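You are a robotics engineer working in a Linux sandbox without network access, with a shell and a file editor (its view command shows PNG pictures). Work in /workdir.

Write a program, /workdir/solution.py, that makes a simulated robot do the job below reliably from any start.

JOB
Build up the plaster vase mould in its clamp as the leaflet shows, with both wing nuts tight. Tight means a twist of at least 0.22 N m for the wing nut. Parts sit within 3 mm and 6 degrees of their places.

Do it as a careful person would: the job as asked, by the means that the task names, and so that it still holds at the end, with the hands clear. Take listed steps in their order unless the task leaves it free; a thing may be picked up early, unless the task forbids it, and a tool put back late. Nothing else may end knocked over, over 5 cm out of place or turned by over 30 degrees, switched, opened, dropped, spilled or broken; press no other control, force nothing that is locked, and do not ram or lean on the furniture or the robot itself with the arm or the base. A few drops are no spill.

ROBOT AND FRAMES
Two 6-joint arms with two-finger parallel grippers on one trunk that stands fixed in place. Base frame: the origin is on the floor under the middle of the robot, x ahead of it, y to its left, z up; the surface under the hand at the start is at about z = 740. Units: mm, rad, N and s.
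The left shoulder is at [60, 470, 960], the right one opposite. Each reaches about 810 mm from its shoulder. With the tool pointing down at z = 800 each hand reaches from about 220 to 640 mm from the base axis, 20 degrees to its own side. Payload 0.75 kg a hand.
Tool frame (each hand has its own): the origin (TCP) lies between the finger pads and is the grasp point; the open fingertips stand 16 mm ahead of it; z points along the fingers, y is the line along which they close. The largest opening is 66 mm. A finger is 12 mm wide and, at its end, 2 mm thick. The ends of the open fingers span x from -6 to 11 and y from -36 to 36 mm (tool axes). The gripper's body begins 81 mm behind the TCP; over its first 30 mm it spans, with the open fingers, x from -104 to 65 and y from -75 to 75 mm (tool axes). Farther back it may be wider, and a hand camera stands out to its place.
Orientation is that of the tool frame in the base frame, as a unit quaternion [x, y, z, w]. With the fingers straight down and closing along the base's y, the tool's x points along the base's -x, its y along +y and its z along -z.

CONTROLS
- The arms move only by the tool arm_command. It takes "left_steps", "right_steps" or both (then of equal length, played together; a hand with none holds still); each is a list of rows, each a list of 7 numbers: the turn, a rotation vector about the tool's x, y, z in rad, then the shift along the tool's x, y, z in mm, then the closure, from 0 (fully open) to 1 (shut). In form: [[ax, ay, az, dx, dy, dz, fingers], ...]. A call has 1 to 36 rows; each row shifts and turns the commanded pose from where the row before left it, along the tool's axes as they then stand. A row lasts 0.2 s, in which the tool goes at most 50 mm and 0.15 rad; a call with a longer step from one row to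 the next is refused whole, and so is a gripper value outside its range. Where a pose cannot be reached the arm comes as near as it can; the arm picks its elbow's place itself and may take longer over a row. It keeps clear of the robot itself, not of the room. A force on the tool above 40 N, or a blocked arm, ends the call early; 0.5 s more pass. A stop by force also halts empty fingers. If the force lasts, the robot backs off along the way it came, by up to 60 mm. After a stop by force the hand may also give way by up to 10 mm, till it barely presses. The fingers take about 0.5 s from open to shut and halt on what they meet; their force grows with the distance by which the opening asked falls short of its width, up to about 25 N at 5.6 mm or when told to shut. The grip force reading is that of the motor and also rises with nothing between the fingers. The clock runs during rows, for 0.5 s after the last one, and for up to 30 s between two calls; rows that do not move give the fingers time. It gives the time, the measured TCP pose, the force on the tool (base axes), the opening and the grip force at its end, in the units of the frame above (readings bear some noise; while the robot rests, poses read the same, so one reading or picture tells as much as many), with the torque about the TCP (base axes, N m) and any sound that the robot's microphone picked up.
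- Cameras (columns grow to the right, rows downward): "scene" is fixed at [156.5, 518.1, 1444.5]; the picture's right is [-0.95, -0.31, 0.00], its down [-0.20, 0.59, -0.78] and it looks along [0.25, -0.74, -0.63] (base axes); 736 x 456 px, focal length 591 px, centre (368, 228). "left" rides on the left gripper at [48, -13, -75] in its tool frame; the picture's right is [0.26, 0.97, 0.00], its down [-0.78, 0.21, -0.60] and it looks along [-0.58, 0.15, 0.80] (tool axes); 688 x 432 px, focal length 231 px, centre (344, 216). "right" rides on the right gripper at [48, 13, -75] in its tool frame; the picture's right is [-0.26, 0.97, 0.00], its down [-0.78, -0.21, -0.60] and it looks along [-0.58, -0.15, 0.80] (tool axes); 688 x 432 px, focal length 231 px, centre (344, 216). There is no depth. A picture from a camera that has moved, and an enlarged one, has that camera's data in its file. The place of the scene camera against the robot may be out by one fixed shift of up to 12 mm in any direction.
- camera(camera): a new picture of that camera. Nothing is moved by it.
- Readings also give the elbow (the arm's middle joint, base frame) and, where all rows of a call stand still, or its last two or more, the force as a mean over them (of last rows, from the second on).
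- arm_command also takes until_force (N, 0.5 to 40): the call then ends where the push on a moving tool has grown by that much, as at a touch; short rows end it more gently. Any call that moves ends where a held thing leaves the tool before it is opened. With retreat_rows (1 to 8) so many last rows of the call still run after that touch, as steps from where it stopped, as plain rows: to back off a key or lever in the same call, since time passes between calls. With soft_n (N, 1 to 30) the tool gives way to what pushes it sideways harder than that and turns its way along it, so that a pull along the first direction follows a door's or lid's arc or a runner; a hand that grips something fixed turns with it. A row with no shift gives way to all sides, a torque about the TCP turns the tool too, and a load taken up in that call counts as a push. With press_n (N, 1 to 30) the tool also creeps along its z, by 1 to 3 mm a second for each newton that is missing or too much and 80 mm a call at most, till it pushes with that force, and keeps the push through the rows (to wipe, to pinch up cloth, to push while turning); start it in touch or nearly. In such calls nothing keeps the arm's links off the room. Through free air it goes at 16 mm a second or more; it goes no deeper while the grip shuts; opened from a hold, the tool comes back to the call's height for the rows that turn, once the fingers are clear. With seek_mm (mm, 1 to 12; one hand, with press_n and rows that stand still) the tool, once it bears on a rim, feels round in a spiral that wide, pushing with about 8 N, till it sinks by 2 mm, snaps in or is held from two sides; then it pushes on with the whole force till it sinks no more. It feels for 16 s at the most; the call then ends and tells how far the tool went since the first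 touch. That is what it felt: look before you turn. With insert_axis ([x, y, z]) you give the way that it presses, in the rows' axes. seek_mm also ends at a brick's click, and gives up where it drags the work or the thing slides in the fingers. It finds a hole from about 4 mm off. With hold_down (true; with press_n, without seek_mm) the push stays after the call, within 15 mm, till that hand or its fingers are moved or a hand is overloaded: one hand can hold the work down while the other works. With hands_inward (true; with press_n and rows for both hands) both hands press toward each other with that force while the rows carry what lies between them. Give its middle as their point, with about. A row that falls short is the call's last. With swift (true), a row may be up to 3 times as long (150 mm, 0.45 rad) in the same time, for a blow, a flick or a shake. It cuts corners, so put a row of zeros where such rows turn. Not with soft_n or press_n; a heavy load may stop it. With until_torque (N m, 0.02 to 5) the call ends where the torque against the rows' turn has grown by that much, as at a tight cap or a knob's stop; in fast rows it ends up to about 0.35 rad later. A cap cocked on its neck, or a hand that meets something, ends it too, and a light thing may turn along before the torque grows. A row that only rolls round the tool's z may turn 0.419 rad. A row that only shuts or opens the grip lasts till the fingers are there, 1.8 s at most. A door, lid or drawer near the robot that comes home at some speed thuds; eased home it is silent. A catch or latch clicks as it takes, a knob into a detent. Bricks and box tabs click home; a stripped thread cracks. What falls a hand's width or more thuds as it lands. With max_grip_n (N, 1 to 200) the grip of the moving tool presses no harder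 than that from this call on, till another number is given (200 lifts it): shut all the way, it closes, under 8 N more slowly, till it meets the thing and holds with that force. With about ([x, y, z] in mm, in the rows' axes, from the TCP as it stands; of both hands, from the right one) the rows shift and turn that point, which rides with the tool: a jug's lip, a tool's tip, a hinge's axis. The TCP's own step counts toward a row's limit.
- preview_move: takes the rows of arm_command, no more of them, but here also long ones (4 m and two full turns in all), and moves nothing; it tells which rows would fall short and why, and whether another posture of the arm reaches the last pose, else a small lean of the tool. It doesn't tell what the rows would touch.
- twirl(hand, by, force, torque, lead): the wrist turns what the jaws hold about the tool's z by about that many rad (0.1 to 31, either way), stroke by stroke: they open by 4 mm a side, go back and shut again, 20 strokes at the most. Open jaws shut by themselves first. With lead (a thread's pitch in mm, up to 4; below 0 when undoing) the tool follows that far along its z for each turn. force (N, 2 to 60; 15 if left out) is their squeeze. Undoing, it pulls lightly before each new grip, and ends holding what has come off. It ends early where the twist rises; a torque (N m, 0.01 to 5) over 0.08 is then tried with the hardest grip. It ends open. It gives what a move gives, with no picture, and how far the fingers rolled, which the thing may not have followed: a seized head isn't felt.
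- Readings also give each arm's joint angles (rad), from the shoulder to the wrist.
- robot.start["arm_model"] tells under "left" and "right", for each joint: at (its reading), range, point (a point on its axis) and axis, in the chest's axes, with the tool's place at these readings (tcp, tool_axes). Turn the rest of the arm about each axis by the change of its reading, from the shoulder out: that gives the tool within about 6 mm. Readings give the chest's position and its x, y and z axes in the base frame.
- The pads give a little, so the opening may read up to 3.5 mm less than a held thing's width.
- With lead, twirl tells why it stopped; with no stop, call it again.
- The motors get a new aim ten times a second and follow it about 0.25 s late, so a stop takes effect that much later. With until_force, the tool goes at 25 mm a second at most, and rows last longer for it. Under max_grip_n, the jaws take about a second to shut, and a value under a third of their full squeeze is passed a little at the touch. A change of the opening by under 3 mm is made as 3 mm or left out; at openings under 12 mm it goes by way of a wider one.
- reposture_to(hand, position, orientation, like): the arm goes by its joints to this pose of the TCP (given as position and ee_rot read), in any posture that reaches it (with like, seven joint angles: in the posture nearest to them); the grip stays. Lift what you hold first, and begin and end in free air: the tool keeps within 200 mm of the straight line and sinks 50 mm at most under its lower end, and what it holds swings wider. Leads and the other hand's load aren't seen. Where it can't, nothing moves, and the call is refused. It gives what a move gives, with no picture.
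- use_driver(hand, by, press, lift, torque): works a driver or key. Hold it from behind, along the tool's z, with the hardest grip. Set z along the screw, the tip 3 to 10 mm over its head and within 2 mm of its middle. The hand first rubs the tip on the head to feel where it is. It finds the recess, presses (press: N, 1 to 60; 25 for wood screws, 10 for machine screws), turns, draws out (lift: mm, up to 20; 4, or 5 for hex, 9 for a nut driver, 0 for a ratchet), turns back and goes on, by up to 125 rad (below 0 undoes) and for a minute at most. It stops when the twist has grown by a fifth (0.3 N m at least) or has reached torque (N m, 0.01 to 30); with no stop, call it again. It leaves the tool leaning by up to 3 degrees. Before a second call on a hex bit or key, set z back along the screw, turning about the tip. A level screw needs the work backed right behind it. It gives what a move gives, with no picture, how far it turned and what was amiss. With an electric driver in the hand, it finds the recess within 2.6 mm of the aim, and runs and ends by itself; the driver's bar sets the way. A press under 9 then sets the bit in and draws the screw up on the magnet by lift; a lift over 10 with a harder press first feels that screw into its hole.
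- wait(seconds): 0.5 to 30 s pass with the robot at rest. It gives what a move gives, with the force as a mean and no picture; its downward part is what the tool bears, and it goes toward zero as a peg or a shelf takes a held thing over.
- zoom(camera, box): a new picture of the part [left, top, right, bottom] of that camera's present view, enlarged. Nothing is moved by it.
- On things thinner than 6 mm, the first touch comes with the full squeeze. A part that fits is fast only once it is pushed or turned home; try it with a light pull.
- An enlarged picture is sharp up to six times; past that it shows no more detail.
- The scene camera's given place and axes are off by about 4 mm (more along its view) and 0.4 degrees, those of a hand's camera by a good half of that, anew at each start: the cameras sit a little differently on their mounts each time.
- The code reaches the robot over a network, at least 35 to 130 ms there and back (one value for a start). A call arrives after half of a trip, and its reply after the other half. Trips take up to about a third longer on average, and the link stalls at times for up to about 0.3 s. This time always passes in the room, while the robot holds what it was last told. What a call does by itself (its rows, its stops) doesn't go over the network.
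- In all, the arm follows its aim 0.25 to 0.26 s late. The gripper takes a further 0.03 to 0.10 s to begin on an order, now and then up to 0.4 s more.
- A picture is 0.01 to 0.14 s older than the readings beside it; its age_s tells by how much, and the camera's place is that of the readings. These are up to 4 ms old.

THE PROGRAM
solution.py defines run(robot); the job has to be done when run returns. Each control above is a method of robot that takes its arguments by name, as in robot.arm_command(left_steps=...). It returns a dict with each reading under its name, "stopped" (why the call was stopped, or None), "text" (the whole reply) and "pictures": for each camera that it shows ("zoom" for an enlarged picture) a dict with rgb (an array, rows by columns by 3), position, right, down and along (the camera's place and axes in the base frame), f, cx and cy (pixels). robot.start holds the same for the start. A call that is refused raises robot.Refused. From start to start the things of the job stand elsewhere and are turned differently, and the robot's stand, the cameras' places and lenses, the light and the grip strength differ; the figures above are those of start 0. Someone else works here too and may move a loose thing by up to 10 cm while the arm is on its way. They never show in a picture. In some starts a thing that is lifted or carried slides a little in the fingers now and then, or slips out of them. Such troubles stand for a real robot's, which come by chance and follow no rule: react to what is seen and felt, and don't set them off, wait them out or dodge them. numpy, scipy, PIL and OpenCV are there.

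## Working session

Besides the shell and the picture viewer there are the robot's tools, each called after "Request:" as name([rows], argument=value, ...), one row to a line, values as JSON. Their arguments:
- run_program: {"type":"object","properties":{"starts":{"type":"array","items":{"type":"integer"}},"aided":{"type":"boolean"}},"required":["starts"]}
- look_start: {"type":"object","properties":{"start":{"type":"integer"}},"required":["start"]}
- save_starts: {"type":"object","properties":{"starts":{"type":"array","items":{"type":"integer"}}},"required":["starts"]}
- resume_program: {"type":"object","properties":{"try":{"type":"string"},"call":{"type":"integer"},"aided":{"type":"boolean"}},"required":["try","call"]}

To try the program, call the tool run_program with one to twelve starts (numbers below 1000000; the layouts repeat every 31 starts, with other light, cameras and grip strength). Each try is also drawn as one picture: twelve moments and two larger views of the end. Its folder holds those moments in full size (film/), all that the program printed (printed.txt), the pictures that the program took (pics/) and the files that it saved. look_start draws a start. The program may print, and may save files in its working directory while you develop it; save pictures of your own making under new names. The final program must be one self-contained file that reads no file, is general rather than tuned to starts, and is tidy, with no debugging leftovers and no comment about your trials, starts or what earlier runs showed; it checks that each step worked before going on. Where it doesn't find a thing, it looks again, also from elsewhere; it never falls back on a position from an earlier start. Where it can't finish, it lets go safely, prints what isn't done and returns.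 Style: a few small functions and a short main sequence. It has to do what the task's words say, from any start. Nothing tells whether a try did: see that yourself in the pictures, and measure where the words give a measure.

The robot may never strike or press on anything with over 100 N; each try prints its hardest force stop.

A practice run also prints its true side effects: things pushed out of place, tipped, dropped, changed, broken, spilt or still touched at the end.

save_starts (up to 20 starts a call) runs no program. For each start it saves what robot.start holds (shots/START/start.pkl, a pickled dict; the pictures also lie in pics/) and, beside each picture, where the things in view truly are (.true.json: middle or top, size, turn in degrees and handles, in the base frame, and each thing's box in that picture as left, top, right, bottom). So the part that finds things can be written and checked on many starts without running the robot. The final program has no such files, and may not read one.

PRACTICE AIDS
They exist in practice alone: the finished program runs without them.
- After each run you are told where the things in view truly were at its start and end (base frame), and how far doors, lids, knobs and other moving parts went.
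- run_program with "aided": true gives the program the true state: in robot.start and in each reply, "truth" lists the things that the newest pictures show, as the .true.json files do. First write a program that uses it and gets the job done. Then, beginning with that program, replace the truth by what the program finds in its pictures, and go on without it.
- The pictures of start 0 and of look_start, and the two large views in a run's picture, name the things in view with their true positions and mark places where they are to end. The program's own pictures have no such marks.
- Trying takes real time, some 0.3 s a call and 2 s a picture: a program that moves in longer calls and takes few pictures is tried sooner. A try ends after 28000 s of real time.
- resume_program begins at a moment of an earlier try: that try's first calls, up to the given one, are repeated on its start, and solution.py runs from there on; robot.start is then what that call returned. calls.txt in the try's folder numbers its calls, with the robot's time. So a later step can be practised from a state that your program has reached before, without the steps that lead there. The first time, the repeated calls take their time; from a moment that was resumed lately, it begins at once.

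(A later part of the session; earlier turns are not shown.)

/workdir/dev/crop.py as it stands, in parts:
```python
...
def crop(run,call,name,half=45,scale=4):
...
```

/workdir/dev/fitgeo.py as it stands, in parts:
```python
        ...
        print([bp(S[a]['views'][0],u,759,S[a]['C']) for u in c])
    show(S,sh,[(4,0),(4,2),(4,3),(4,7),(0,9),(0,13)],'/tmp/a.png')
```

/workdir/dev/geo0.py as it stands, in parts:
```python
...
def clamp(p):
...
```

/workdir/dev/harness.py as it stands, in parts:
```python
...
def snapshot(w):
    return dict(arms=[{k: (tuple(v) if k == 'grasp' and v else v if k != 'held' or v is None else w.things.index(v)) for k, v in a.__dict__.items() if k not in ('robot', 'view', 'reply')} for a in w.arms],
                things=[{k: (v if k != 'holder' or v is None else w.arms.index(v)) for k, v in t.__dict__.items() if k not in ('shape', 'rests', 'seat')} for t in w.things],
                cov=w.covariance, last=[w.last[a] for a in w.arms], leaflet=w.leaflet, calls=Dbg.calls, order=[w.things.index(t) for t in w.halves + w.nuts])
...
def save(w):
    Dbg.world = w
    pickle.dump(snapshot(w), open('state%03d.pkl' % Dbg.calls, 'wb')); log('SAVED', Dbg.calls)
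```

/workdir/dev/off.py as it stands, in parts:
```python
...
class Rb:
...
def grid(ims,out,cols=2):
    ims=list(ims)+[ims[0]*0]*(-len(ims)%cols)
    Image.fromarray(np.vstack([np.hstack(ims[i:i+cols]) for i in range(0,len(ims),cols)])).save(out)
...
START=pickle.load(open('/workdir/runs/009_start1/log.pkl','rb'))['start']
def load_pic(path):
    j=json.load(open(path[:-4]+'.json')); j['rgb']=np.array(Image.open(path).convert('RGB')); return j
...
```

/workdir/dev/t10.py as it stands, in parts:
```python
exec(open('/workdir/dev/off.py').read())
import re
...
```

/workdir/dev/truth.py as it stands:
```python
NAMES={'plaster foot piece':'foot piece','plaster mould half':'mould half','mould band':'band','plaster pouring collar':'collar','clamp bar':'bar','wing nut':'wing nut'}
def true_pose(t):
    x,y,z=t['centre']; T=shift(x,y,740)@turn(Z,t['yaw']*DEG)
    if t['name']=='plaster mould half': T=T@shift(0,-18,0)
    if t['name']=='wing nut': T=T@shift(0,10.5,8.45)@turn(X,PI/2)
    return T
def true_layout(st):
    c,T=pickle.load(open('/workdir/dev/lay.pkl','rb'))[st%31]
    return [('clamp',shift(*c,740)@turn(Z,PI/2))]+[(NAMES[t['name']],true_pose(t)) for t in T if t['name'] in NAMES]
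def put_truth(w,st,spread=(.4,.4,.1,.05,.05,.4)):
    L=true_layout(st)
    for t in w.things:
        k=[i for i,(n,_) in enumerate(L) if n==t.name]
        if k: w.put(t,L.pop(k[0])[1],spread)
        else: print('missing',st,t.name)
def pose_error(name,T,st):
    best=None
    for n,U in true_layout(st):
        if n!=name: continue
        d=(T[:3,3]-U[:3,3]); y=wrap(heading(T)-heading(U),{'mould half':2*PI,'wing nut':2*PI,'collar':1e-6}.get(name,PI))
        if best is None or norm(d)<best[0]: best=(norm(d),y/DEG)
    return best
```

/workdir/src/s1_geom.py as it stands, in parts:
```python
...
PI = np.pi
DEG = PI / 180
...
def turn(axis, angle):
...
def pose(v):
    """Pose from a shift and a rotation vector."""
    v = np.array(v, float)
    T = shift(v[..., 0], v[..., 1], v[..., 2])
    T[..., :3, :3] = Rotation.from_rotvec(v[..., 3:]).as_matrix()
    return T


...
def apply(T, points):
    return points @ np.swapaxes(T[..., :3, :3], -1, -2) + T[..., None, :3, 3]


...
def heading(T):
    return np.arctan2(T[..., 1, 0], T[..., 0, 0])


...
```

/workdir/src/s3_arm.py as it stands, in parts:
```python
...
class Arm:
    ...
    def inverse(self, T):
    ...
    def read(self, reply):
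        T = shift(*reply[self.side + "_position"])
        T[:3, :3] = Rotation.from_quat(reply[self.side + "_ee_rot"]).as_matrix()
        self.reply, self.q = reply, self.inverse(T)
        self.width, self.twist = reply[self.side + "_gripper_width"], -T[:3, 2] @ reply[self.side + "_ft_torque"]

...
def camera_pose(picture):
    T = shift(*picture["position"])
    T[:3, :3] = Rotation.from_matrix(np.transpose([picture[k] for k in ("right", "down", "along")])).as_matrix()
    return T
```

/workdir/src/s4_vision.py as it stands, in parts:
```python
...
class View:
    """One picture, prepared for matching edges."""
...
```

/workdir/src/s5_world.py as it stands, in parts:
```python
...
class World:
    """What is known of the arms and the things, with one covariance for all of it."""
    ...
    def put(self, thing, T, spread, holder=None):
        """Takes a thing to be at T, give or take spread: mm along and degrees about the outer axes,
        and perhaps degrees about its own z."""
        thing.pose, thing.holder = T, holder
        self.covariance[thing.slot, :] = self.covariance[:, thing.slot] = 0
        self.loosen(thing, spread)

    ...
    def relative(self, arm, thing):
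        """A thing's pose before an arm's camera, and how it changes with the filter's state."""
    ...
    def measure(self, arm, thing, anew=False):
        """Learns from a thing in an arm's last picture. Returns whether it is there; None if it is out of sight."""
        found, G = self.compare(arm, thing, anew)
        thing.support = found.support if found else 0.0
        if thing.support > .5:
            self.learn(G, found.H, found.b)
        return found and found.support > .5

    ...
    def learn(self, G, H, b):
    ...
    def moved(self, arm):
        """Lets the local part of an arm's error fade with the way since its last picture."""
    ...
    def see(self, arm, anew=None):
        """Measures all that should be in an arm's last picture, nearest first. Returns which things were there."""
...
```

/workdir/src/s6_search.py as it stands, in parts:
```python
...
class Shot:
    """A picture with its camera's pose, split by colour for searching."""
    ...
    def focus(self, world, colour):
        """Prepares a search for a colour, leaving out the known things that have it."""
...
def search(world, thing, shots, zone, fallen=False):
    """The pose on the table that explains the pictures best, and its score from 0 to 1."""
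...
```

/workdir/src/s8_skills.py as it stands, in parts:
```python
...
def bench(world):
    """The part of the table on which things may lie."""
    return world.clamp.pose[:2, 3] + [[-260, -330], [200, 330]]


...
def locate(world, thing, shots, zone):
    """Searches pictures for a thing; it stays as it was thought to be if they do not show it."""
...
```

View /workdir/runs/045_start110/film.png

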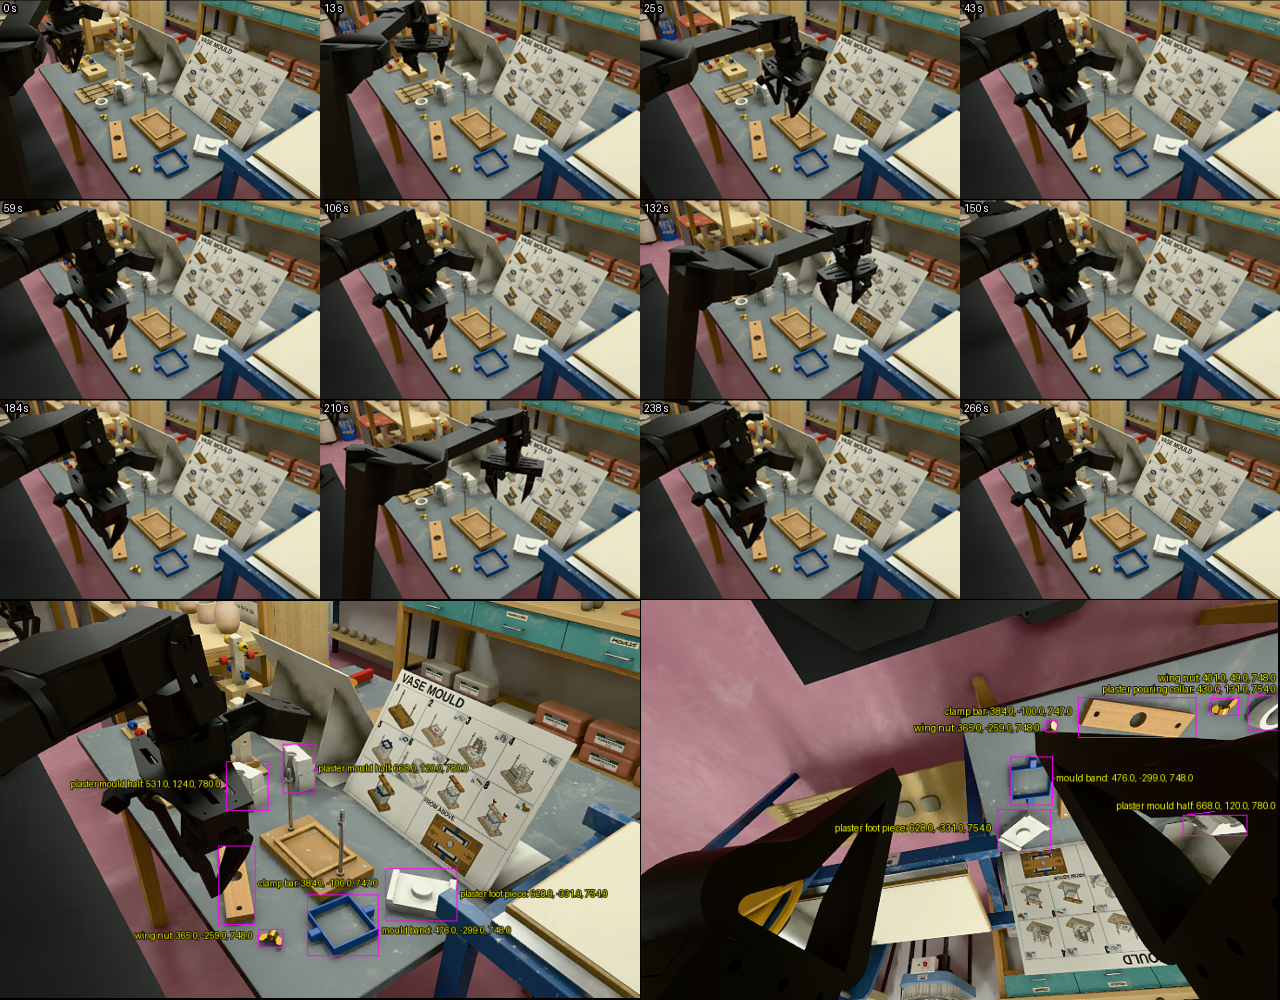

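View /workdir/runs/045_start115/film.png

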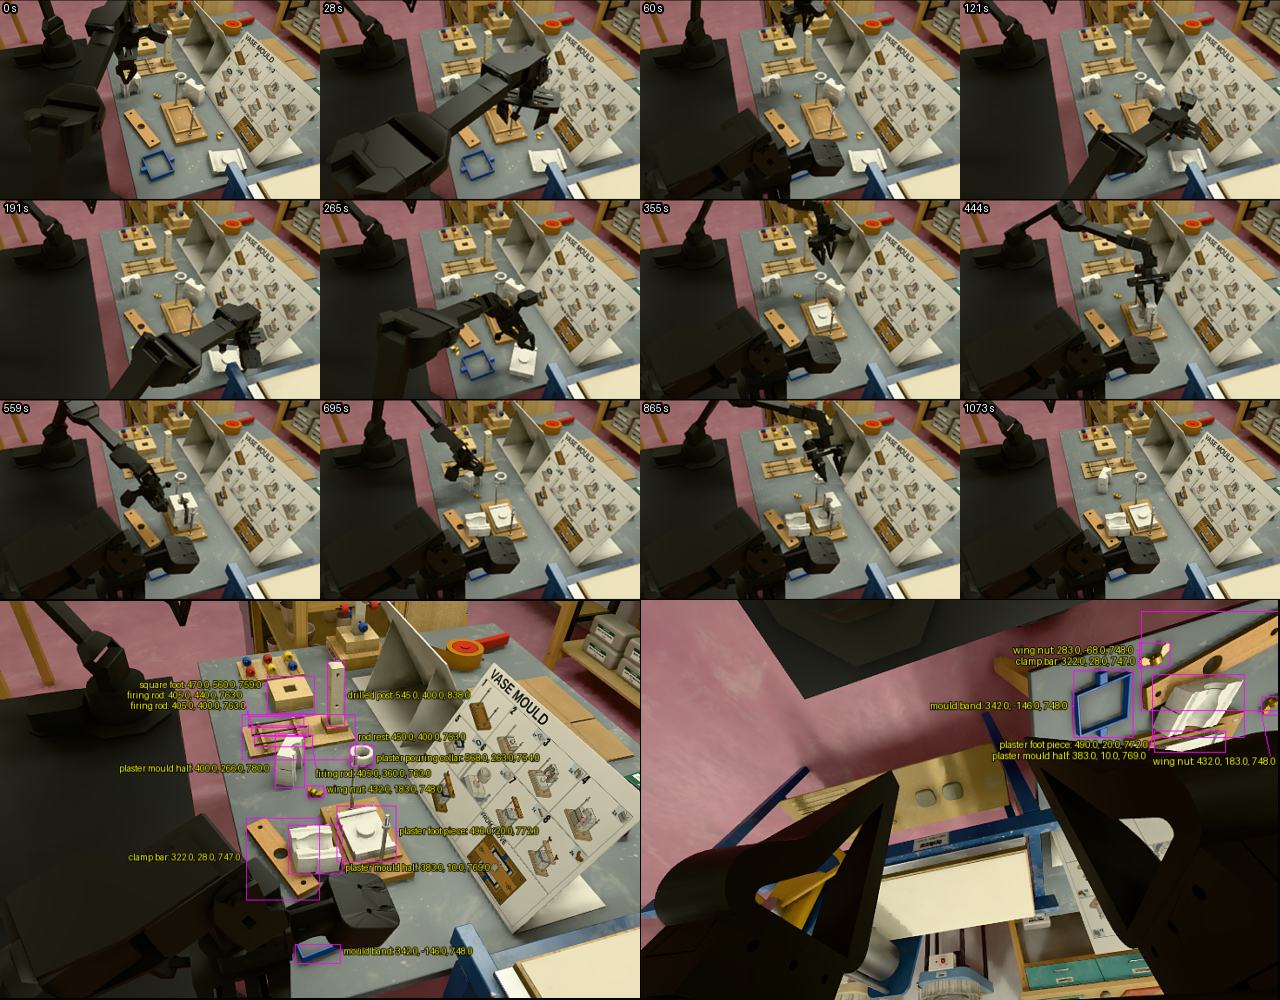

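```bash
cd /workdir; ls runs/045_start110 runs/045_start110/pics | head -60; head -c 1500 runs/045_start110/calls.txt; cat dev/off.py; cat dev/harness.py
```

```text
runs/045_start110:
calls.txt
film
film.png
pics
printed.txt
solution.py

runs/045_start110/pics:
000_left.json
000_left.png
000_right.json
000_right.png
000_scene.json
000_scene.png
006_right.json
006_right.png
009_right.json
009_right.png
012_right.json
012_right.png
014_right.json
014_right.png
017_right.json
017_right.png
023_left.json
023_left.png
026_left.json
026_left.png
028_left.json
028_left.png
031_left.json
031_left.png
037_right.json
037_right.png
040_right.json
040_right.png
042_right.json
042_right.png
045_right.json
045_right.png
052_left.json
052_left.png
055_left.json
055_left.png
057_left.json
057_left.png
062_right.json
062_right.png
065_right.json
065_right.png
067_right.json
067_right.png
069_right.json
069_right.png
075_left.json
075_left.png
077_left.json
077_left.png
080_left.json
1 8.0 s arm_command
2 9.0 s arm_command
3 13.1 s arm_command
4 13.2 s camera
5 19.6 s arm_command
6 19.7 s camera
7 25.2 s arm_command
8 25.3 s camera
9 29.7 s arm_command
10 29.8 s camera
11 35.0 s arm_command
12 35.1 s camera
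13 42.7 s arm_command
14 50.5 s arm_command
15 52.8 s arm_command
16 52.9 s camera
17 58.6 s arm_command
18 58.7 s camera
19 62.1 s arm_command
20 62.2 s camera
21 68.5 s arm_command
22 68.6 s camera
23 106.5 s arm_command
24 114.4 s arm_command
25 115.3 s arm_command
26 115.4 s camera
27 121.2 s arm_command
28 121.3 s camera
29 127.2 s arm_command
30 127.4 s camera
31 132.1 s arm_command
32 132.2 s camera
33 140.8 s arm_command
34 141.8 s arm_command
35 149.8 s arm_command
36 153.3 s arm_command
37 153.4 s camera
38 157.8 s arm_command
39 157.9 s camera
40 165.3 s arm_command
41 165.4 s camera
42 184.0 s arm_command
43 192.0 s arm_command
44 193.2 s arm_command
45 193.4 s camera
46 199.1 s arm_command
47 199.2 s camera
48 204.5 s arm_command
49 204.6 s camera
50 209.6 s arm_command
51 209.7 s camera
52 217.8 s arm_command
53 225.8 s arm_command
54 228.0 s arm_command
55 228.2 s camera
56 233.8 s arm_command
57 233.9 s camera
58 238.0 s arm_command
59 238.2 s camera
60 244.2 s arm_command
61 244.3 s camera
62 264.5 s arm_command
63 265.9 s arm_command
import pickle,sys,time,glob,os
from PIL import Image
for f in sorted(glob.glob('/workdir/src/s[0-9]*.py')): exec(compile(open(f).read(),f,'exec'))
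exec(open('/workdir/dev/truth.py').read())
np.set_printoptions(precision=2,suppress=True,linewidth=200)
class Rb:
    def __init__(s,start): s.start=start
def overlay(w,arm,pic,scale=1,extra=()):
    v=View(pic); im=cv2.resize(np.asarray(pic['rgb']),None,fx=scale,fy=scale,interpolation=cv2.INTER_CUBIC)
    for t in [*w.things,w.fingers]:
        if t.pose is None: continue
        M=w.relative(arm,t)[0]; i=visible(v,t.shape,M,w.blockers(arm,t))
        for u in (v.project(apply(M,t.shape.points[i]))+.5)*scale-.5: cv2.circle(im,(int(u[0]*8),int(u[1]*8)),4,(255,0,0),-1,cv2.LINE_AA,3)
    return im
def grid(ims,out,cols=2):
    ims=list(ims)+[ims[0]*0]*(-len(ims)%cols)
    Image.fromarray(np.vstack([np.hstack(ims[i:i+cols]) for i in range(0,len(ims),cols)])).save(out)
exec(open('/workdir/dev/harness.py').read().split('_look = look')[0].split('def overlay')[0])
exec('def snapshot'+open('/workdir/dev/harness.py').read().split('def snapshot')[1].split('def traced')[0])
import json
START=pickle.load(open('/workdir/runs/009_start1/log.pkl','rb'))['start']
def load_pic(path):
    j=json.load(open(path[:-4]+'.json')); j['rgb']=np.array(Image.open(path).convert('RGB')); return j
def at(run,call,see=True):
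    """world as it was at the look of that call"""
    w=World(Rb(START)); restore(w,pickle.load(open(f'/workdir/runs/{run}/ov/{call:03d}.pkl','rb')))
    f=f'/workdir/runs/{run}/ov/{call:03d}'
    if os.path.exists(f+'.pic'):
        side,pic,w.truth=pickle.load(open(f+'.pic','rb')); pic['rgb']=cv2.imdecode(pic['rgb'],1); arm=w.arms[side=='left']
    else:
        l=[l for l in open(f'/workdir/runs/{run}/log.txt') if l.startswith('%3d look'%call)][0]; arm=w.arms[l.split()[2]=='l']
        pic=load_pic(f'/workdir/runs/{run}/pics/000_{arm.side}.png'); pic['rgb']=np.array(Image.open(f+'.jpg'))
    arm.view=View(pic); w.moved(arm)
    if see: w.see(arm)
    return w,arm,pic

# ======================= development harness =======================
import pickle, time, os, sys, traceback
np.set_printoptions(precision=1, suppress=True, linewidth=220)
class Dbg: calls = 0; pics = 0; t0 = time.time(); f = None; truth = None; world = None
def log(*a):
    if Dbg.f is None: Dbg.f = open('log.txt', 'w')
    print('%3d' % Dbg.calls, *a, file=Dbg.f, flush=True)
class Spy:
    def __init__(s, robot): s.r = robot; s.start = robot.start; s.Refused = robot.Refused
    def __getattr__(s, name):
        f = getattr(s.r, name)
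        def g(**k):
            Dbg.calls += 1
            r = f(**k)
            if r.get('pictures'): Dbg.pic = list(r['pictures'].values())[0]
            if r.get('truth'): Dbg.truth = r['truth']
            if r.get('stopped'): log('STOPPED', name, r['stopped'])
            for l in r['text'].split('\n'):
                if 'sound' in l or 'heard' in l or 'short' in l or name in ('twirl',) and not l.startswith(('left', 'right', 'chest', 'clock')): log('TEXT', l[:200])
            return r
        return g
def fmt(v): return np.array2string(np.r_[v[:3], np.array(v[3:]) / DEG], separator=' ')
def overlay(w, arm, scale=1):
    v = arm.view; im = cv2.resize(np.uint8((v.rgb - 4).clip(0, 255)), None, fx=scale, fy=scale)
    for t in w.things:
        if t.pose is None: continue
        M = w.relative(arm, t)[0]; i = visible(v, t.shape, M, w.blockers(arm, t))
        for u in (v.project(apply(M, t.shape.points[i])) + .5) * scale - .5: cv2.circle(im, (int(u[0] * 8), int(u[1] * 8)), 4, (255, 0, 0), -1, cv2.LINE_AA, 3)
    return im
_look = look
def look(world, arm, anew=None):
    before = arm.tool(); hb = arm.held.pose.copy() if arm.held else None
    state = pickle.dumps(snapshot(world))
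    seen = _look(world, arm, anew)
    os.makedirs('ov', exist_ok=True); cv2.imwrite('ov/%03d.jpg' % Dbg.calls, overlay(world, arm)[..., ::-1]); open('ov/%03d.pkl' % Dbg.calls, 'wb').write(state)
    pickle.dump((arm.side, {**Dbg.pic, 'rgb': cv2.imencode('.png', np.asarray(Dbg.pic['rgb']))[1]}, Dbg.truth), open('ov/%03d.pic' % Dbg.calls, 'wb'))
    log('look', arm.side[0] + ' anew' * bool(anew), ' '.join('%s%s%d' % (t.name[:2], '' if s else '!', 100 * t.support) for t, s in seen.items() if s is not None), 'dtool', fmt(arm.offset(before, TIPS)),
        '' if hb is None else 'dheld' + fmt(vector(inv(hb) @ arm.held.pose)))
    return seen
def snapshot(w):
    return dict(arms=[{k: (tuple(v) if k == 'grasp' and v else v if k != 'held' or v is None else w.things.index(v)) for k, v in a.__dict__.items() if k not in ('robot', 'view', 'reply')} for a in w.arms],
                things=[{k: (v if k != 'holder' or v is None else w.arms.index(v)) for k, v in t.__dict__.items() if k not in ('shape', 'rests', 'seat')} for t in w.things],
                cov=w.covariance, last=[w.last[a] for a in w.arms], leaflet=w.leaflet, calls=Dbg.calls, order=[w.things.index(t) for t in w.halves + w.nuts])
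def restore(w, s):
    for a, d in zip(w.arms, s['arms']):
        a.__dict__.update(d); a.grasp = a.grasp and Grasp(*a.grasp[:3], *a.grasp[-2:]); a.held = None if d['held'] is None else w.things[d['held']]
    for t, d in zip(w.things, s['things']):
        t.__dict__.update(d); t.holder = None if d['holder'] is None else w.arms[d['holder']]
    w.covariance, w.leaflet, Dbg.calls = s['cov'], s.get('leaflet', shift(s.get('back', 0), -55)), s['calls']; w.last = dict(zip(w.arms, s['last']))
    order = s.get('order')
    if not order:
        far = lambda t: t.placed and not t.holder and t.pose is not None and t.pose[0, 3] - w.clamp.pose[0, 3] + 20 * t.pose[0, 1]
        order = sorted([4, 5], key=lambda i: -(far(w.things[i]) or 0)) + sorted([7, 8], key=lambda i: w.things[i].placed and w.things[i].pose[1, 3] - w.clamp.pose[1, 3])
    keep = [t.pose for t in w.things]
    for k, i in enumerate(order): w.things[i].pose = shift(-k, k)
    assign_seats(w)
    for t, p in zip(w.things, keep): t.pose = p
def traced(name, show=lambda *a, **k: '', after=lambda r, *a, **k: None, owner=None):
    f = getattr(owner, name) if owner else globals()[name]
    def g(*a, **k):
        s = show(*a, **k)
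        if s is not None: log(name.upper(), s, 't%d' % (time.time() - Dbg.t0))
        r = f(*a, **k); s = after(r, *a, **k)
        if s is not None: log(' ', name, s)
        return r
    if owner: setattr(owner, name, g)
    else: globals()[name] = g
def rel(w, t): return fmt(np.r_[(inv(w.clamp.pose) @ w.where(t))[:3, 3], vector(inv(w.clamp.pose) @ w.where(t))[3:]])
acos = lambda v: np.arccos(np.clip(v, -1, 1))
none = lambda *a, **k: None
traced('pick', lambda w, a, t, g, **k: '%s %s w%g lean %d tw %s at %s' % (a.side, t.name, g.width, acos(-entry(w.where(t), g)[2, 2]) / DEG, g.use, rel(w, t)), lambda r, w, a, t, g, **k: 'in hand vs plan ' + fmt(vector(g.pose @ t.pose)))
traced('set_down'); traced('insert'); traced('put_aside'); traced('make_room'); traced('survey'); traced('find_clamp')
traced('travel', none, lambda r, w, a, T: fmt(a.offset(T, TIPS)))
traced('locate', none, lambda r, w, t, *s: '%s %s %s' % (t.name, r, rel(w, t) if r else ''))
traced('search', none, lambda r, w, t, *a, **k: '%s %.2f %s' % (t.name, r[1], k or ''))
traced('push_home', none, lambda r, w, h, g: '%s %.1f' % (r, g)); traced('draw_home'); traced('find_leaflet', none, lambda r, w, s: fmt(vector(w.leaflet)))
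traced('leave_in_place', lambda w, a, *_, **k: rel(w, a.held) + str(a.tool()[:3, 3]), lambda r, w, a, *_, **k: ' '.join(t.name[:2] + rel(w, t) for t in w.things[1:] if t.pose is not None and norm((t.pose - w.clamp.pose)[:2, 3]) < 90))
traced('move', none, lambda r, a, *P, **k: '%s miss %s F %s' % ('touch' if k.get('touching') else '', fmt(a.offset(P[-1], a.held.pose[:3, 3] if a.held else TIPS)), np.array(a.reply[a.side + '_force'])), Arm)
traced('trim', none, lambda r, a, T, p, *_: '%s %s' % (r, fmt(a.offset(T, p))), Arm)
traced('grip', none, lambda r, a, o, *_, **k: '%g -> %.1f %.1fN %s' % (o, a.width, a.reply[a.side + '_finger_force'], a.tool()[:3, 3]), Arm)
traced('roll', none, lambda r, a, by, **k: '%.2f -> %.2f aim %.2f twist %.2f F %s' % (by, a.q[5], a.aim[5], a.twist, np.array(a.reply[a.side + '_force'])), Arm)
traced('plan', none, lambda r, w, t, *a: '%s %s %s w%g lean %d t%d' % (r[0].side, r[3], r[1].use, r[1].width, acos(-(r[2] @ r[1].pose)[2, 2]) / DEG, time.time() - Dbg.t0))
traced('sits', none, lambda r, w, t, *a: '%s %s %s' % (t.name, r, misfit(t)[1]))
traced('inspect', none, lambda r, w, t, *y: '%s %s %s s%.2f' % (t.name, rel(w, t), misfit(t)[1], t.support)); traced('carry'); traced('draw_out')
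traced('sink', none, lambda r, a, d: '%.1f %s F %s' % (d, rel(Dbg.world, a.held), np.array(a.reply[a.side + '_force'])), Arm)
traced('check_hold', none, lambda r, w, a, *_: '%s %s' % (r and round(r, 1), rel(w, a.held)))
traced('start_thread', after=lambda r, w, a: '%s %s' % (r, rel(w, a.held)))
traced('follow', none, lambda r, a, P, **k: None if not k.get('touching') or len(P) > 12 or not a.held or a.held.name != 'wing nut' else '%s F %s' % (rel(Dbg.world, a.held), np.array(a.reply[a.side + '_force'])), Arm)
traced('fork_post', none, lambda r, w, n: '%s %d' % (r[0].side, acos(r[1][2, 2]) / DEG))
traced('fork_pose', none, lambda r, w, a, n, t: rel(w, n))
traced('screw', lambda w, *a: save(w) or ''); traced('bring', lambda w, t, *a: save(w) or t.name)
def note(t): log('TROUBLE', t)
def save(w):
    Dbg.world = w
    pickle.dump(snapshot(w), open('state%03d.pkl' % Dbg.calls, 'wb')); log('SAVED', Dbg.calls)
```

```bash
cd /workdir; export OMP_NUM_THREADS=1 OPENBLAS_NUM_THREADS=1; cat runs/045_start110/pics/006_right.json; ls runs/045_start115/pics/*.png | xargs -n1 basename | tr '\n' ' '; grep -n camera runs/045_start115/calls.txt | awk '{print $1,$2}' | sed 's/^[0-9]*://' | tr '\n' ';'; ls runs/045_start115/film
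```

```text
{"position": [329.3, -141.3, 1095.1], "right": [-0.5076, 0.8592, 0.0648], "down": [0.567, 0.2764, 0.776], "along": [0.6488, 0.4307, -0.6273], "f": 231.3, "cx": 344.0, "cy": 216.0, "age_s": 0.037}000_left.png 000_right.png 000_scene.png 005_right.png 007_right.png 010_right.png 012_right.png 015_right.png 021_left.png 024_left.png 026_left.png 029_left.png 035_right.png 038_right.png 046_right.png 050_right.png 053_right.png 059_right.png 062_right.png 064_right.png 069_right.png 075_right.png 077_right.png 085_right.png 089_right.png 091_right.png 099_right.png 101_right.png 103_right.png 106_right.png 108_right.png 111_right.png 117_right.png 127_right.png 132_right.png 138_left.png 140_left.png 147_left.png 150_left.png 152_left.png 157_left.png 159_left.png 162_left.png 167_left.png 171_left.png 173_left.png 175_left.png 180_left.png 184_left.png 195_left.png 202_left.png 207_left.png 209_left.png 211_left.png 216_left.png 219_left.png 221_left.png 223_left.png 225_left.png 229_left.png 232_left.png 235_left.png 239_left.png 250_left.png 257_left.png 259_left.png 264_left.png 266_left.png 269_left.png 271_left.png 273_left.png 276_left.png 278_left.png 283_left.png 284_left.png 286_left.png 287_left.png 291_left.png 293_left.png 299_left.png 302_left.png 304_left.png 310_left.png 313_left.png 315_left.png 317_left.png 319_left.png 324_left.png 329_left.png 334_left.png 336_left.png 338_left.png 341_left.png 344_left.png 346_left.png 352_left.png 356_left.png 358_left.png 360_left.png 362_left.png 366_left.png 368_left.png 374_left.png 377_left.png 379_left.png 381_left.png 384_left.png 387_left.png 389_left.png 394_left.png 398_left.png 400_left.png 405_left.png 407_left.png 409_left.png 414_left.png 416_left.png 421_left.png 423_left.png 425_left.png 430_left.png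 433_left.png 438_left.png 440_left.png 442_left.png 447_left.png 449_left.png 454_left.png 3 10.7;5 14.9;7 19.0;9 23.2;11 28.5;15 45.1;17 51.8;19 55.8;21 60.6;25 111.6;27 113.8;34 122.8;37 142.8;39 145.8;44 154.4;46 191.2;48 193.2;53 199.8;57 239.5;59 242.5;66 253.4;69 269.1;71 271.4;78 280.6;80 291.4;82 294.5;84 296.4;86 298.4;89 302.0;95 308.6;104 318.4;108 329.8;113 358.2;115 360.3;122 369.2;124 378.3;126 380.7;131 389.5;133 397.0;135 399.4;140 406.6;143 421.3;145 428.1;147 430.3;152 435.4;156 440.9;166 452.5;173 460.7;177 473.2;179 480.7;181 482.9;186 489.9;188 500.0;190 504.9;192 507.2;194 509.3;198 514.6;201 517.7;204 520.6;208 525.9;218 536.7;224 558.9;226 562.4;231 578.7;233 584.4;235 592.2;237 598.8;239 605.8;241 624.7;243 626.8;248 634.0;249 635.1;251 647.7;252 648.7;255 664.7;257 666.7;263 675.9;266 689.1;268 691.5;273 698.9;276 716.6;278 724.1;280 726.5;282 728.2;286 733.7;291 739.7;296 754.1;298 761.3;300 768.3;302 775.2;305 799.1;307 801.3;313 810.8;316 822.5;318 829.5;320 837.0;322 844.4;325 868.2;327 870.8;333 880.5;336 892.7;338 899.7;340 907.3;342 914.5;345 934.8;347 937.2;352 944.6;355 966.7;357 969.8;362 978.2;364 982.8;366 985.2;371 992.4;373 996.6;378 1004.8;380 1008.0;382 1010.4;387 1017.4;389 1021.7;394 1030.0;396 1033.7;398 1036.0;403 1043.3;405 1054.4;410 1063.0;00_0s.png
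01_28s.png
02_60s.png
03_121s.png
04_191s.png
05_265s.png
06_355s.png
07_444s.png
08_559s.png
09_695s.png
10_865s.png
11_1073s.png
```

```bash
cd /workdir; export OMP_NUM_THREADS=1 OPENBLAS_NUM_THREADS=1; cat > dev/rp110.py <<'E'
exec(open('/workdir/dev/off.py').read())
run=sys.argv[1]; d=f'/workdir/runs/{run}/pics/'
w=World(Rb(START))
files=sorted(f for f in glob.glob(d+'*.png') if not f.split('/')[-1].startswith('000'))
def show(f):
    pic=load_pic(f); arm=w.arms['left' in f]
    arm.q=arm.inverse(camera_pose(pic)@inv(arm.lens)); arm.view=View(pic); w.moved(arm); w.see(arm); return arm,pic
arm,pic=show(files[0]); zone=np.array([[300,-300],[700,250]])
T,score=search(w,w.clamp,[Shot(w,arm,zone)],zone)
w.put(w.clamp,T@turn(Z,PI*(np.sin(heading(T))<0)),[40,40,.1,.05,.05,10]); spread=np.array([6,6,1e3,9,9,.04])
w.learn(w.relative(arm,w.clamp)[1],np.diag(spread**-2),np.zeros(6)); w.measure(arm,w.clamp); print(w.clamp.pose[:3,3])
k=1
for n in (8,7,8):
    shots=[];pics=[]
    for f in files[k:k+n]:
        arm,pic=show(f); shots.append(Shot(w,arm,bench(w))); pics.append(pic)
    k+=n
    for t in w.things:
        if t.pose is None:
            T,s=search(w,t,shots,bench(w)); print(t.name,round(s,2),apply(T,t.shape.middle[None])[0],heading(T)/DEG)
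            locate(w,t,shots,bench(w))
    if n==8 and k<10:
        ims=[]
        for s,p in zip(shots,pics):
            s.focus(w,'plaster'); im=p['rgb'].copy(); im[s.mask]=im[s.mask]//2+np.uint8([120,0,0]); ims+=[p['rgb'],im]
        grid(ims[8:],'/tmp/a.png',2)
        pickle.dump((snapshot(w),),open('/tmp/w110.pkl','wb'))
E
time python3 dev/rp110.py 045_start110
```

```text
[ 539.2 -139.1  740. ]
bar 0.85 [ 384.8 -101.   746.9] 67.68591500881145
band 0.61 [ 477.1 -300.6  747.9] 83.64509638791905
foot piece 0.5 [ 629.  -333.1  753.4] -51.71073825039011
mould half 0.29 [672.1 117.8 780. ] -97.17677103437852
mould half 0.29 [672.1 117.8 780. ] -97.17677103437852
collar 0.4 [432.1 129.7 754.4] -113.98797974236571
wing nut 0.56 [ 366.2 -260.8  748.5] -51.22166169453728
wing nut 0.54 [403.4  48.  748.5] -84.868327042512
mould half 0.31 [672.8 117.5 780. ] -98.4328758585104
mould half 0.31 [672.8 117.5 780. ] -98.4328758585104
mould half 0.18 [ 748.6 -377.7  780. ] 162.75537289689848
mould half 0.18 [ 748.6 -377.7  780. ] 162.75537289689848
real	2m4.527s
user	1m39.830s
sys	0m20.324s
```

View /tmp/a.png

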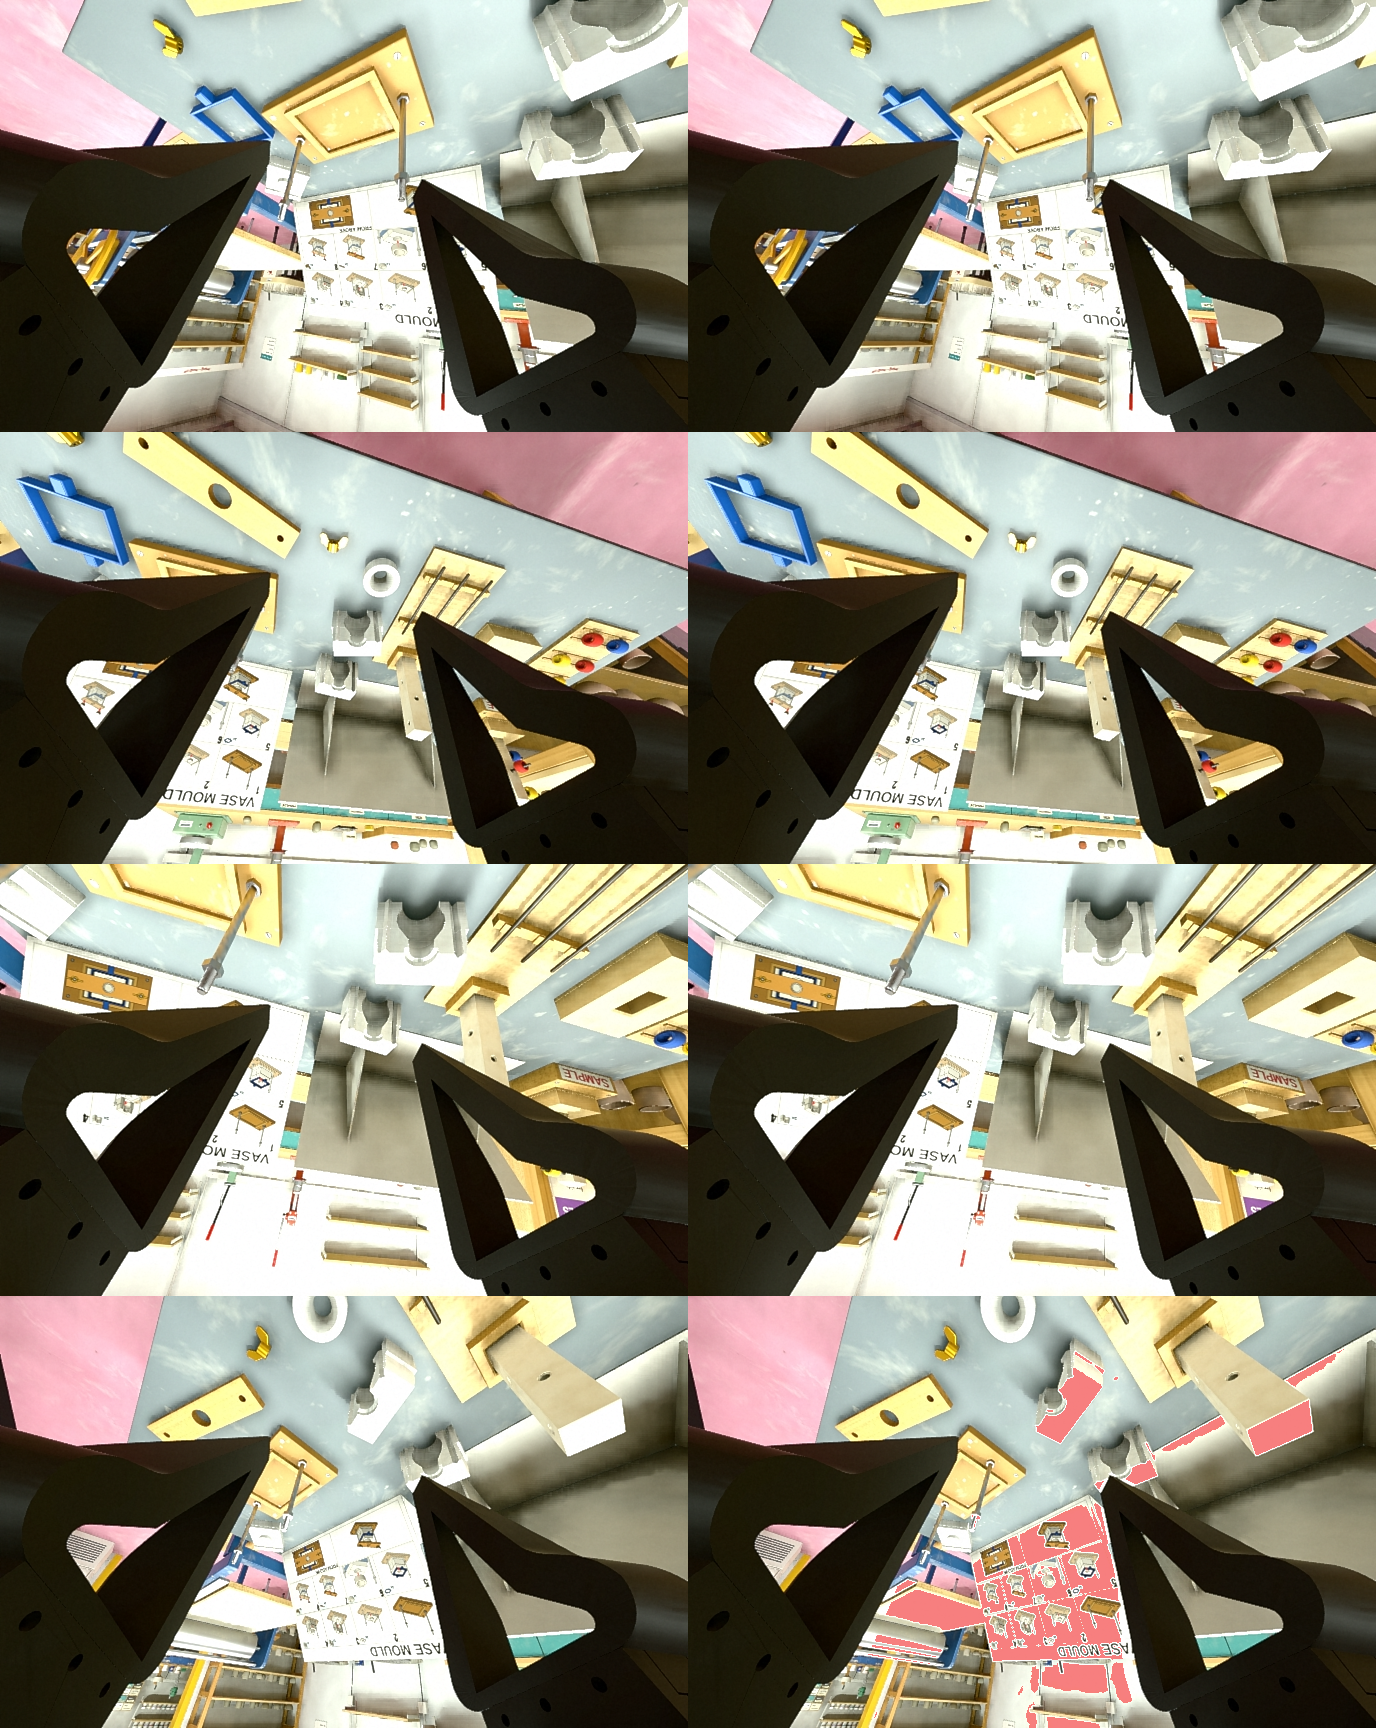

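```bash
cd /workdir; python3 -c "
from PIL import Image
import numpy as np
d='runs/045_start115/pics/'
n=[219,225,229,232,235,239,250,257]
n=['%03d_left'%k for k in (216,221,225,229,232,235,239,250,257,259,264,266)]
ims=[np.array(Image.open(d+k+'.png').convert('RGB')) for k in n]
Image.fromarray(np.vstack([np.hstack(ims[i:i+3]) for i in range(0,12,3)])).save('/tmp/b.png')
"; sed -n '175,245p' runs/045_start115/calls.txt | awk '{printf "%s:%s:%s ", $1,$2,substr($4,1,1)}'
```

```text
175:465.9:a 176:473.1:a 177:473.2:c 178:480.6:a 179:480.7:c 180:482.7:a 181:482.9:c 182:484.9:a 183:486.3:a 184:487.7:a 185:489.8:a 186:489.9:c 187:499.9:a 188:500.0:c 189:504.8:a 190:504.9:c 191:507.1:a 192:507.2:c 193:509.1:a 194:509.3:c 195:512.1:a 196:513.3:a 197:514.5:a 198:514.6:c 199:516.5:a 200:517.6:a 201:517.7:c 202:519.4:a 203:520.5:a 204:520.6:c 205:523.3:a 206:524.6:a 207:525.8:a 208:525.9:c 209:527.6:a 210:528.7:a 211:529.7:a 212:530.8:a 213:531.8:a 214:532.9:a 215:534.1:a 216:535.3:a 217:536.6:a 218:536.7:c 219:538.4:a 220:539.6:a 221:542.5:a 222:551.9:a 223:558.8:a 224:558.9:c 225:562.3:a 226:562.4:c 227:565.8:a 228:566.8:a 229:570.1:a 230:578.5:a 231:578.7:c 232:584.2:a 233:584.4:c 234:592.1:a 235:592.2:c 236:598.6:a 237:598.8:c 238:605.7:a 239:605.8:c 240:624.6:a 241:624.7:c 242:626.6:a 243:626.8:c 244:628.8:a 245:630.2:a 
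```

View /tmp/b.png

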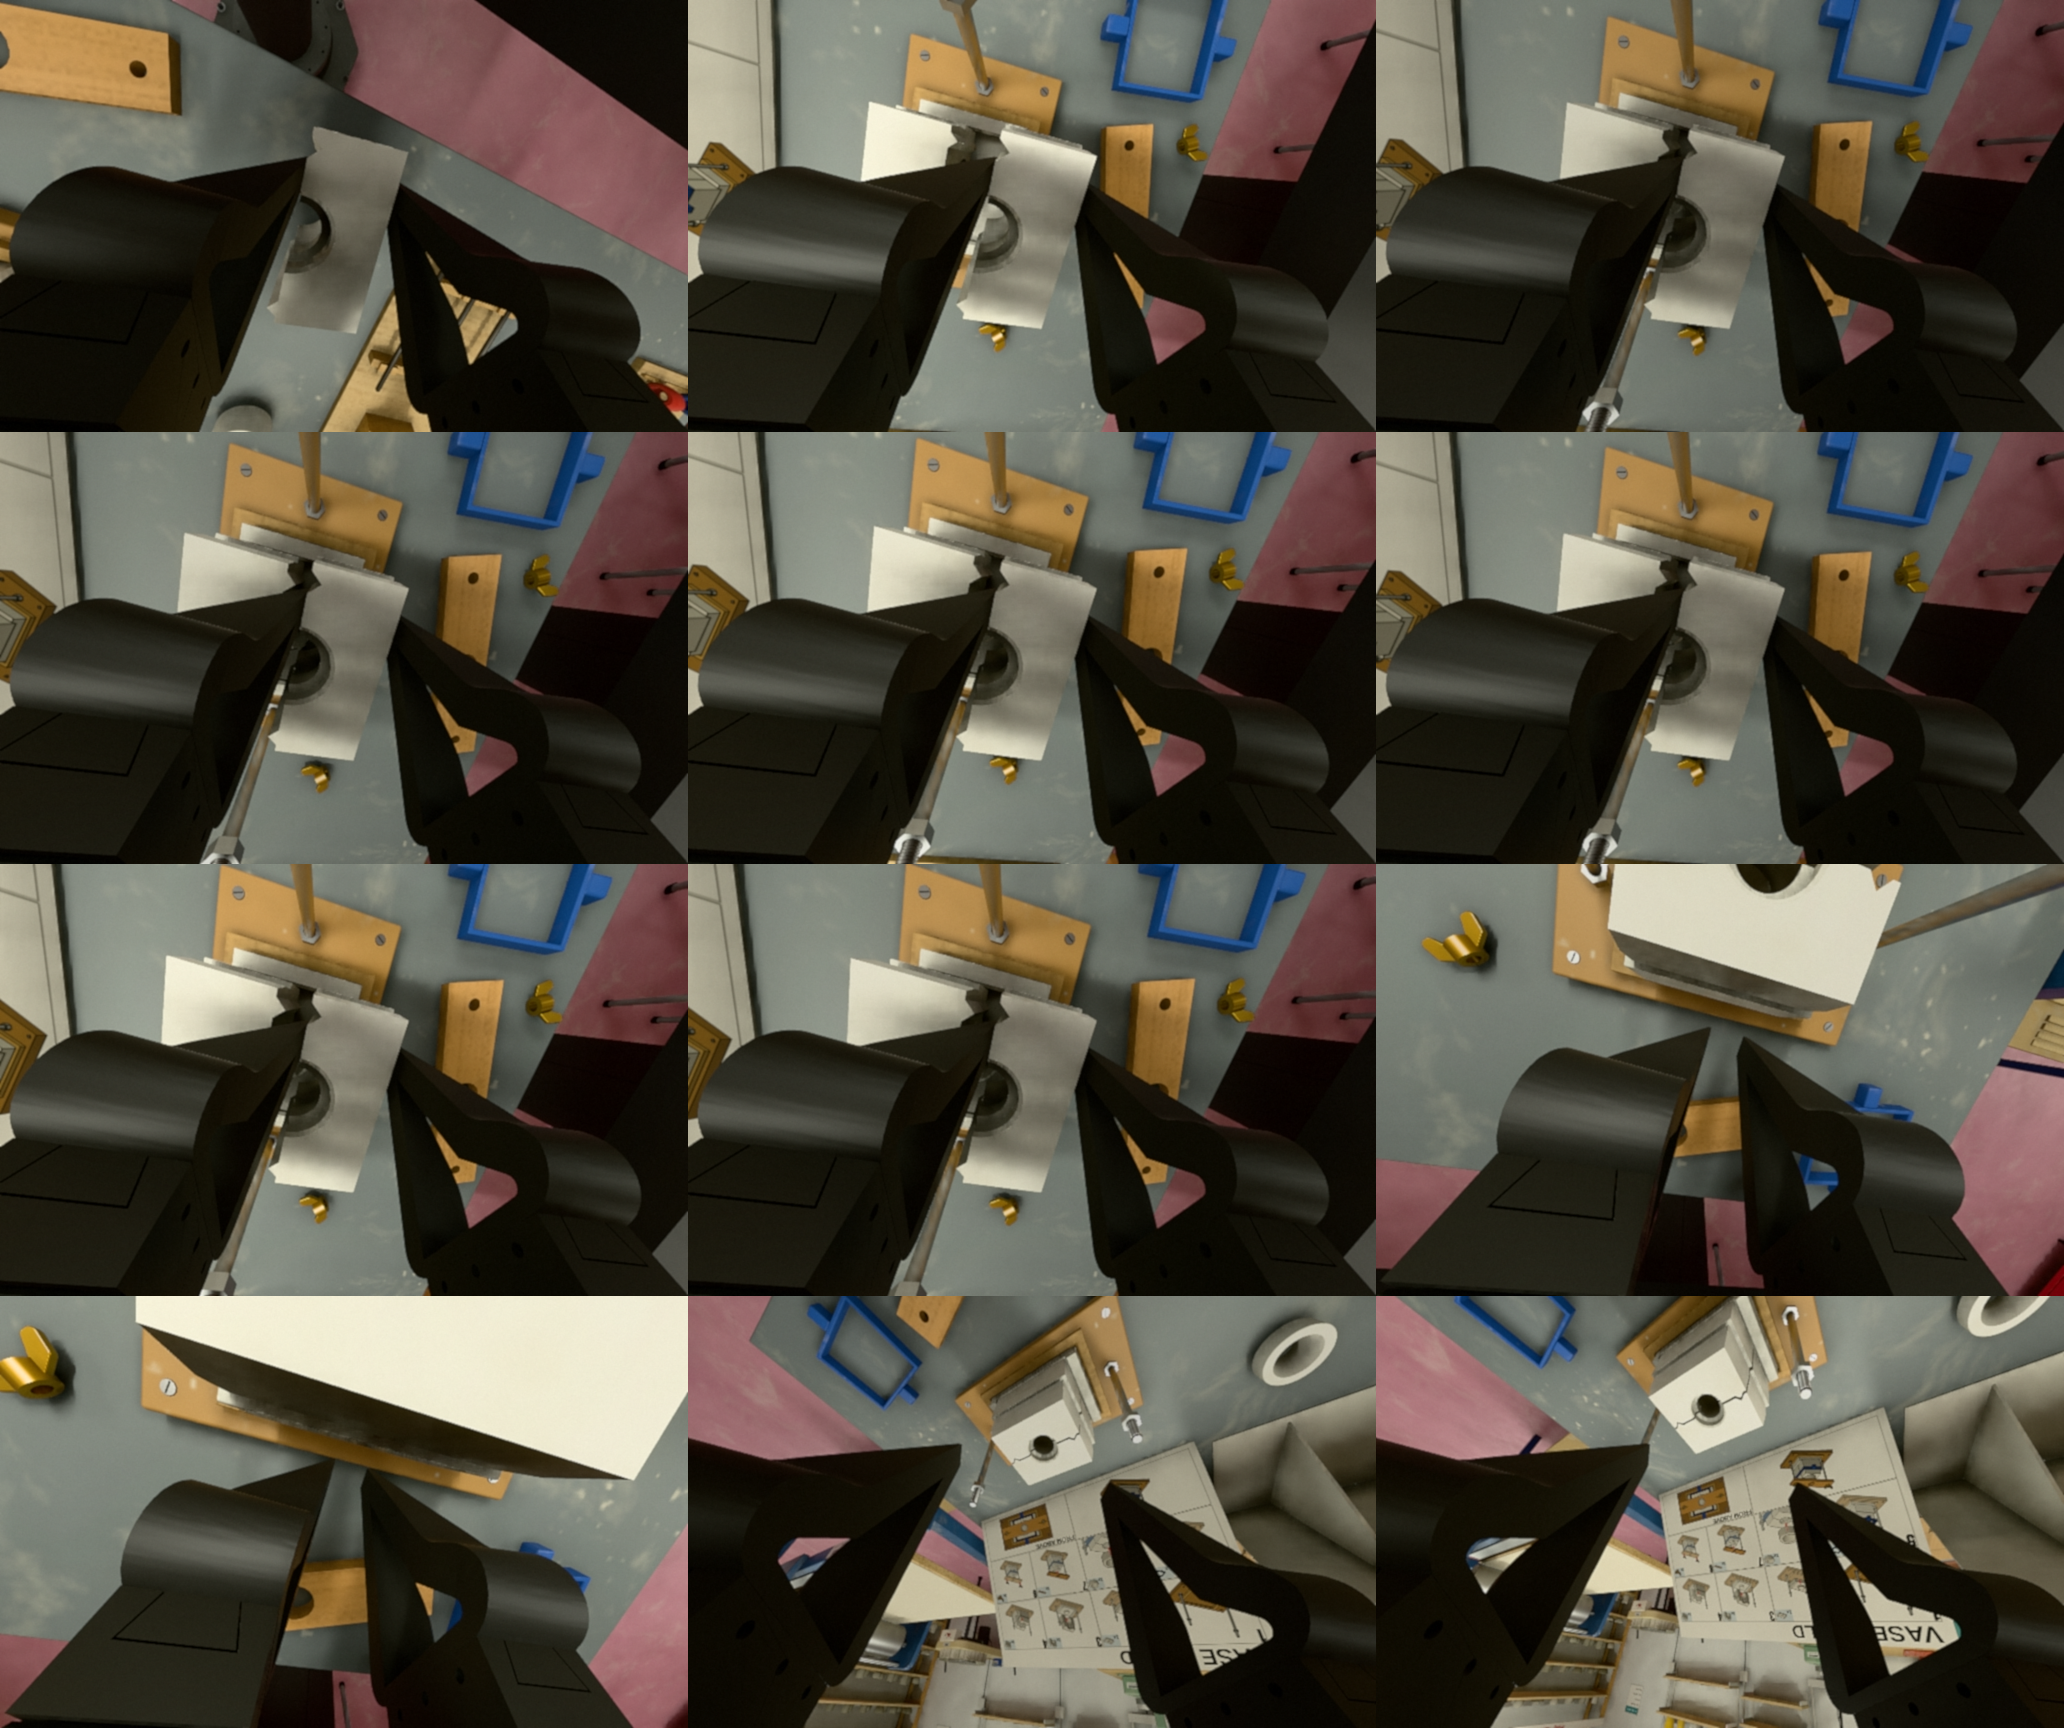

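```bash
cd /workdir; python3 -c "
from PIL import Image
import numpy as np
d='runs/045_start115/pics/'
n=['%03d_left'%k for k in (269,271,273,276,278,283,284,286,287,291,293,299)]
ims=[np.array(Image.open(d+k+'.png').convert('RGB')) for k in n]
Image.fromarray(np.vstack([np.hstack(ims[i:i+3]) for i in range(0,12,3)])).save('/tmp/b.png')
ims=[Image.open(d+k+'_left.png').convert('RGB').crop(b).resize((900,900),Image.BICUBIC) for k,b in (('264',(250,0,475,225)),('266',(230,0,455,225)))]
Image.fromarray(np.hstack(ims)).save('/tmp/c.png')
"
```

```text
(no output)
```

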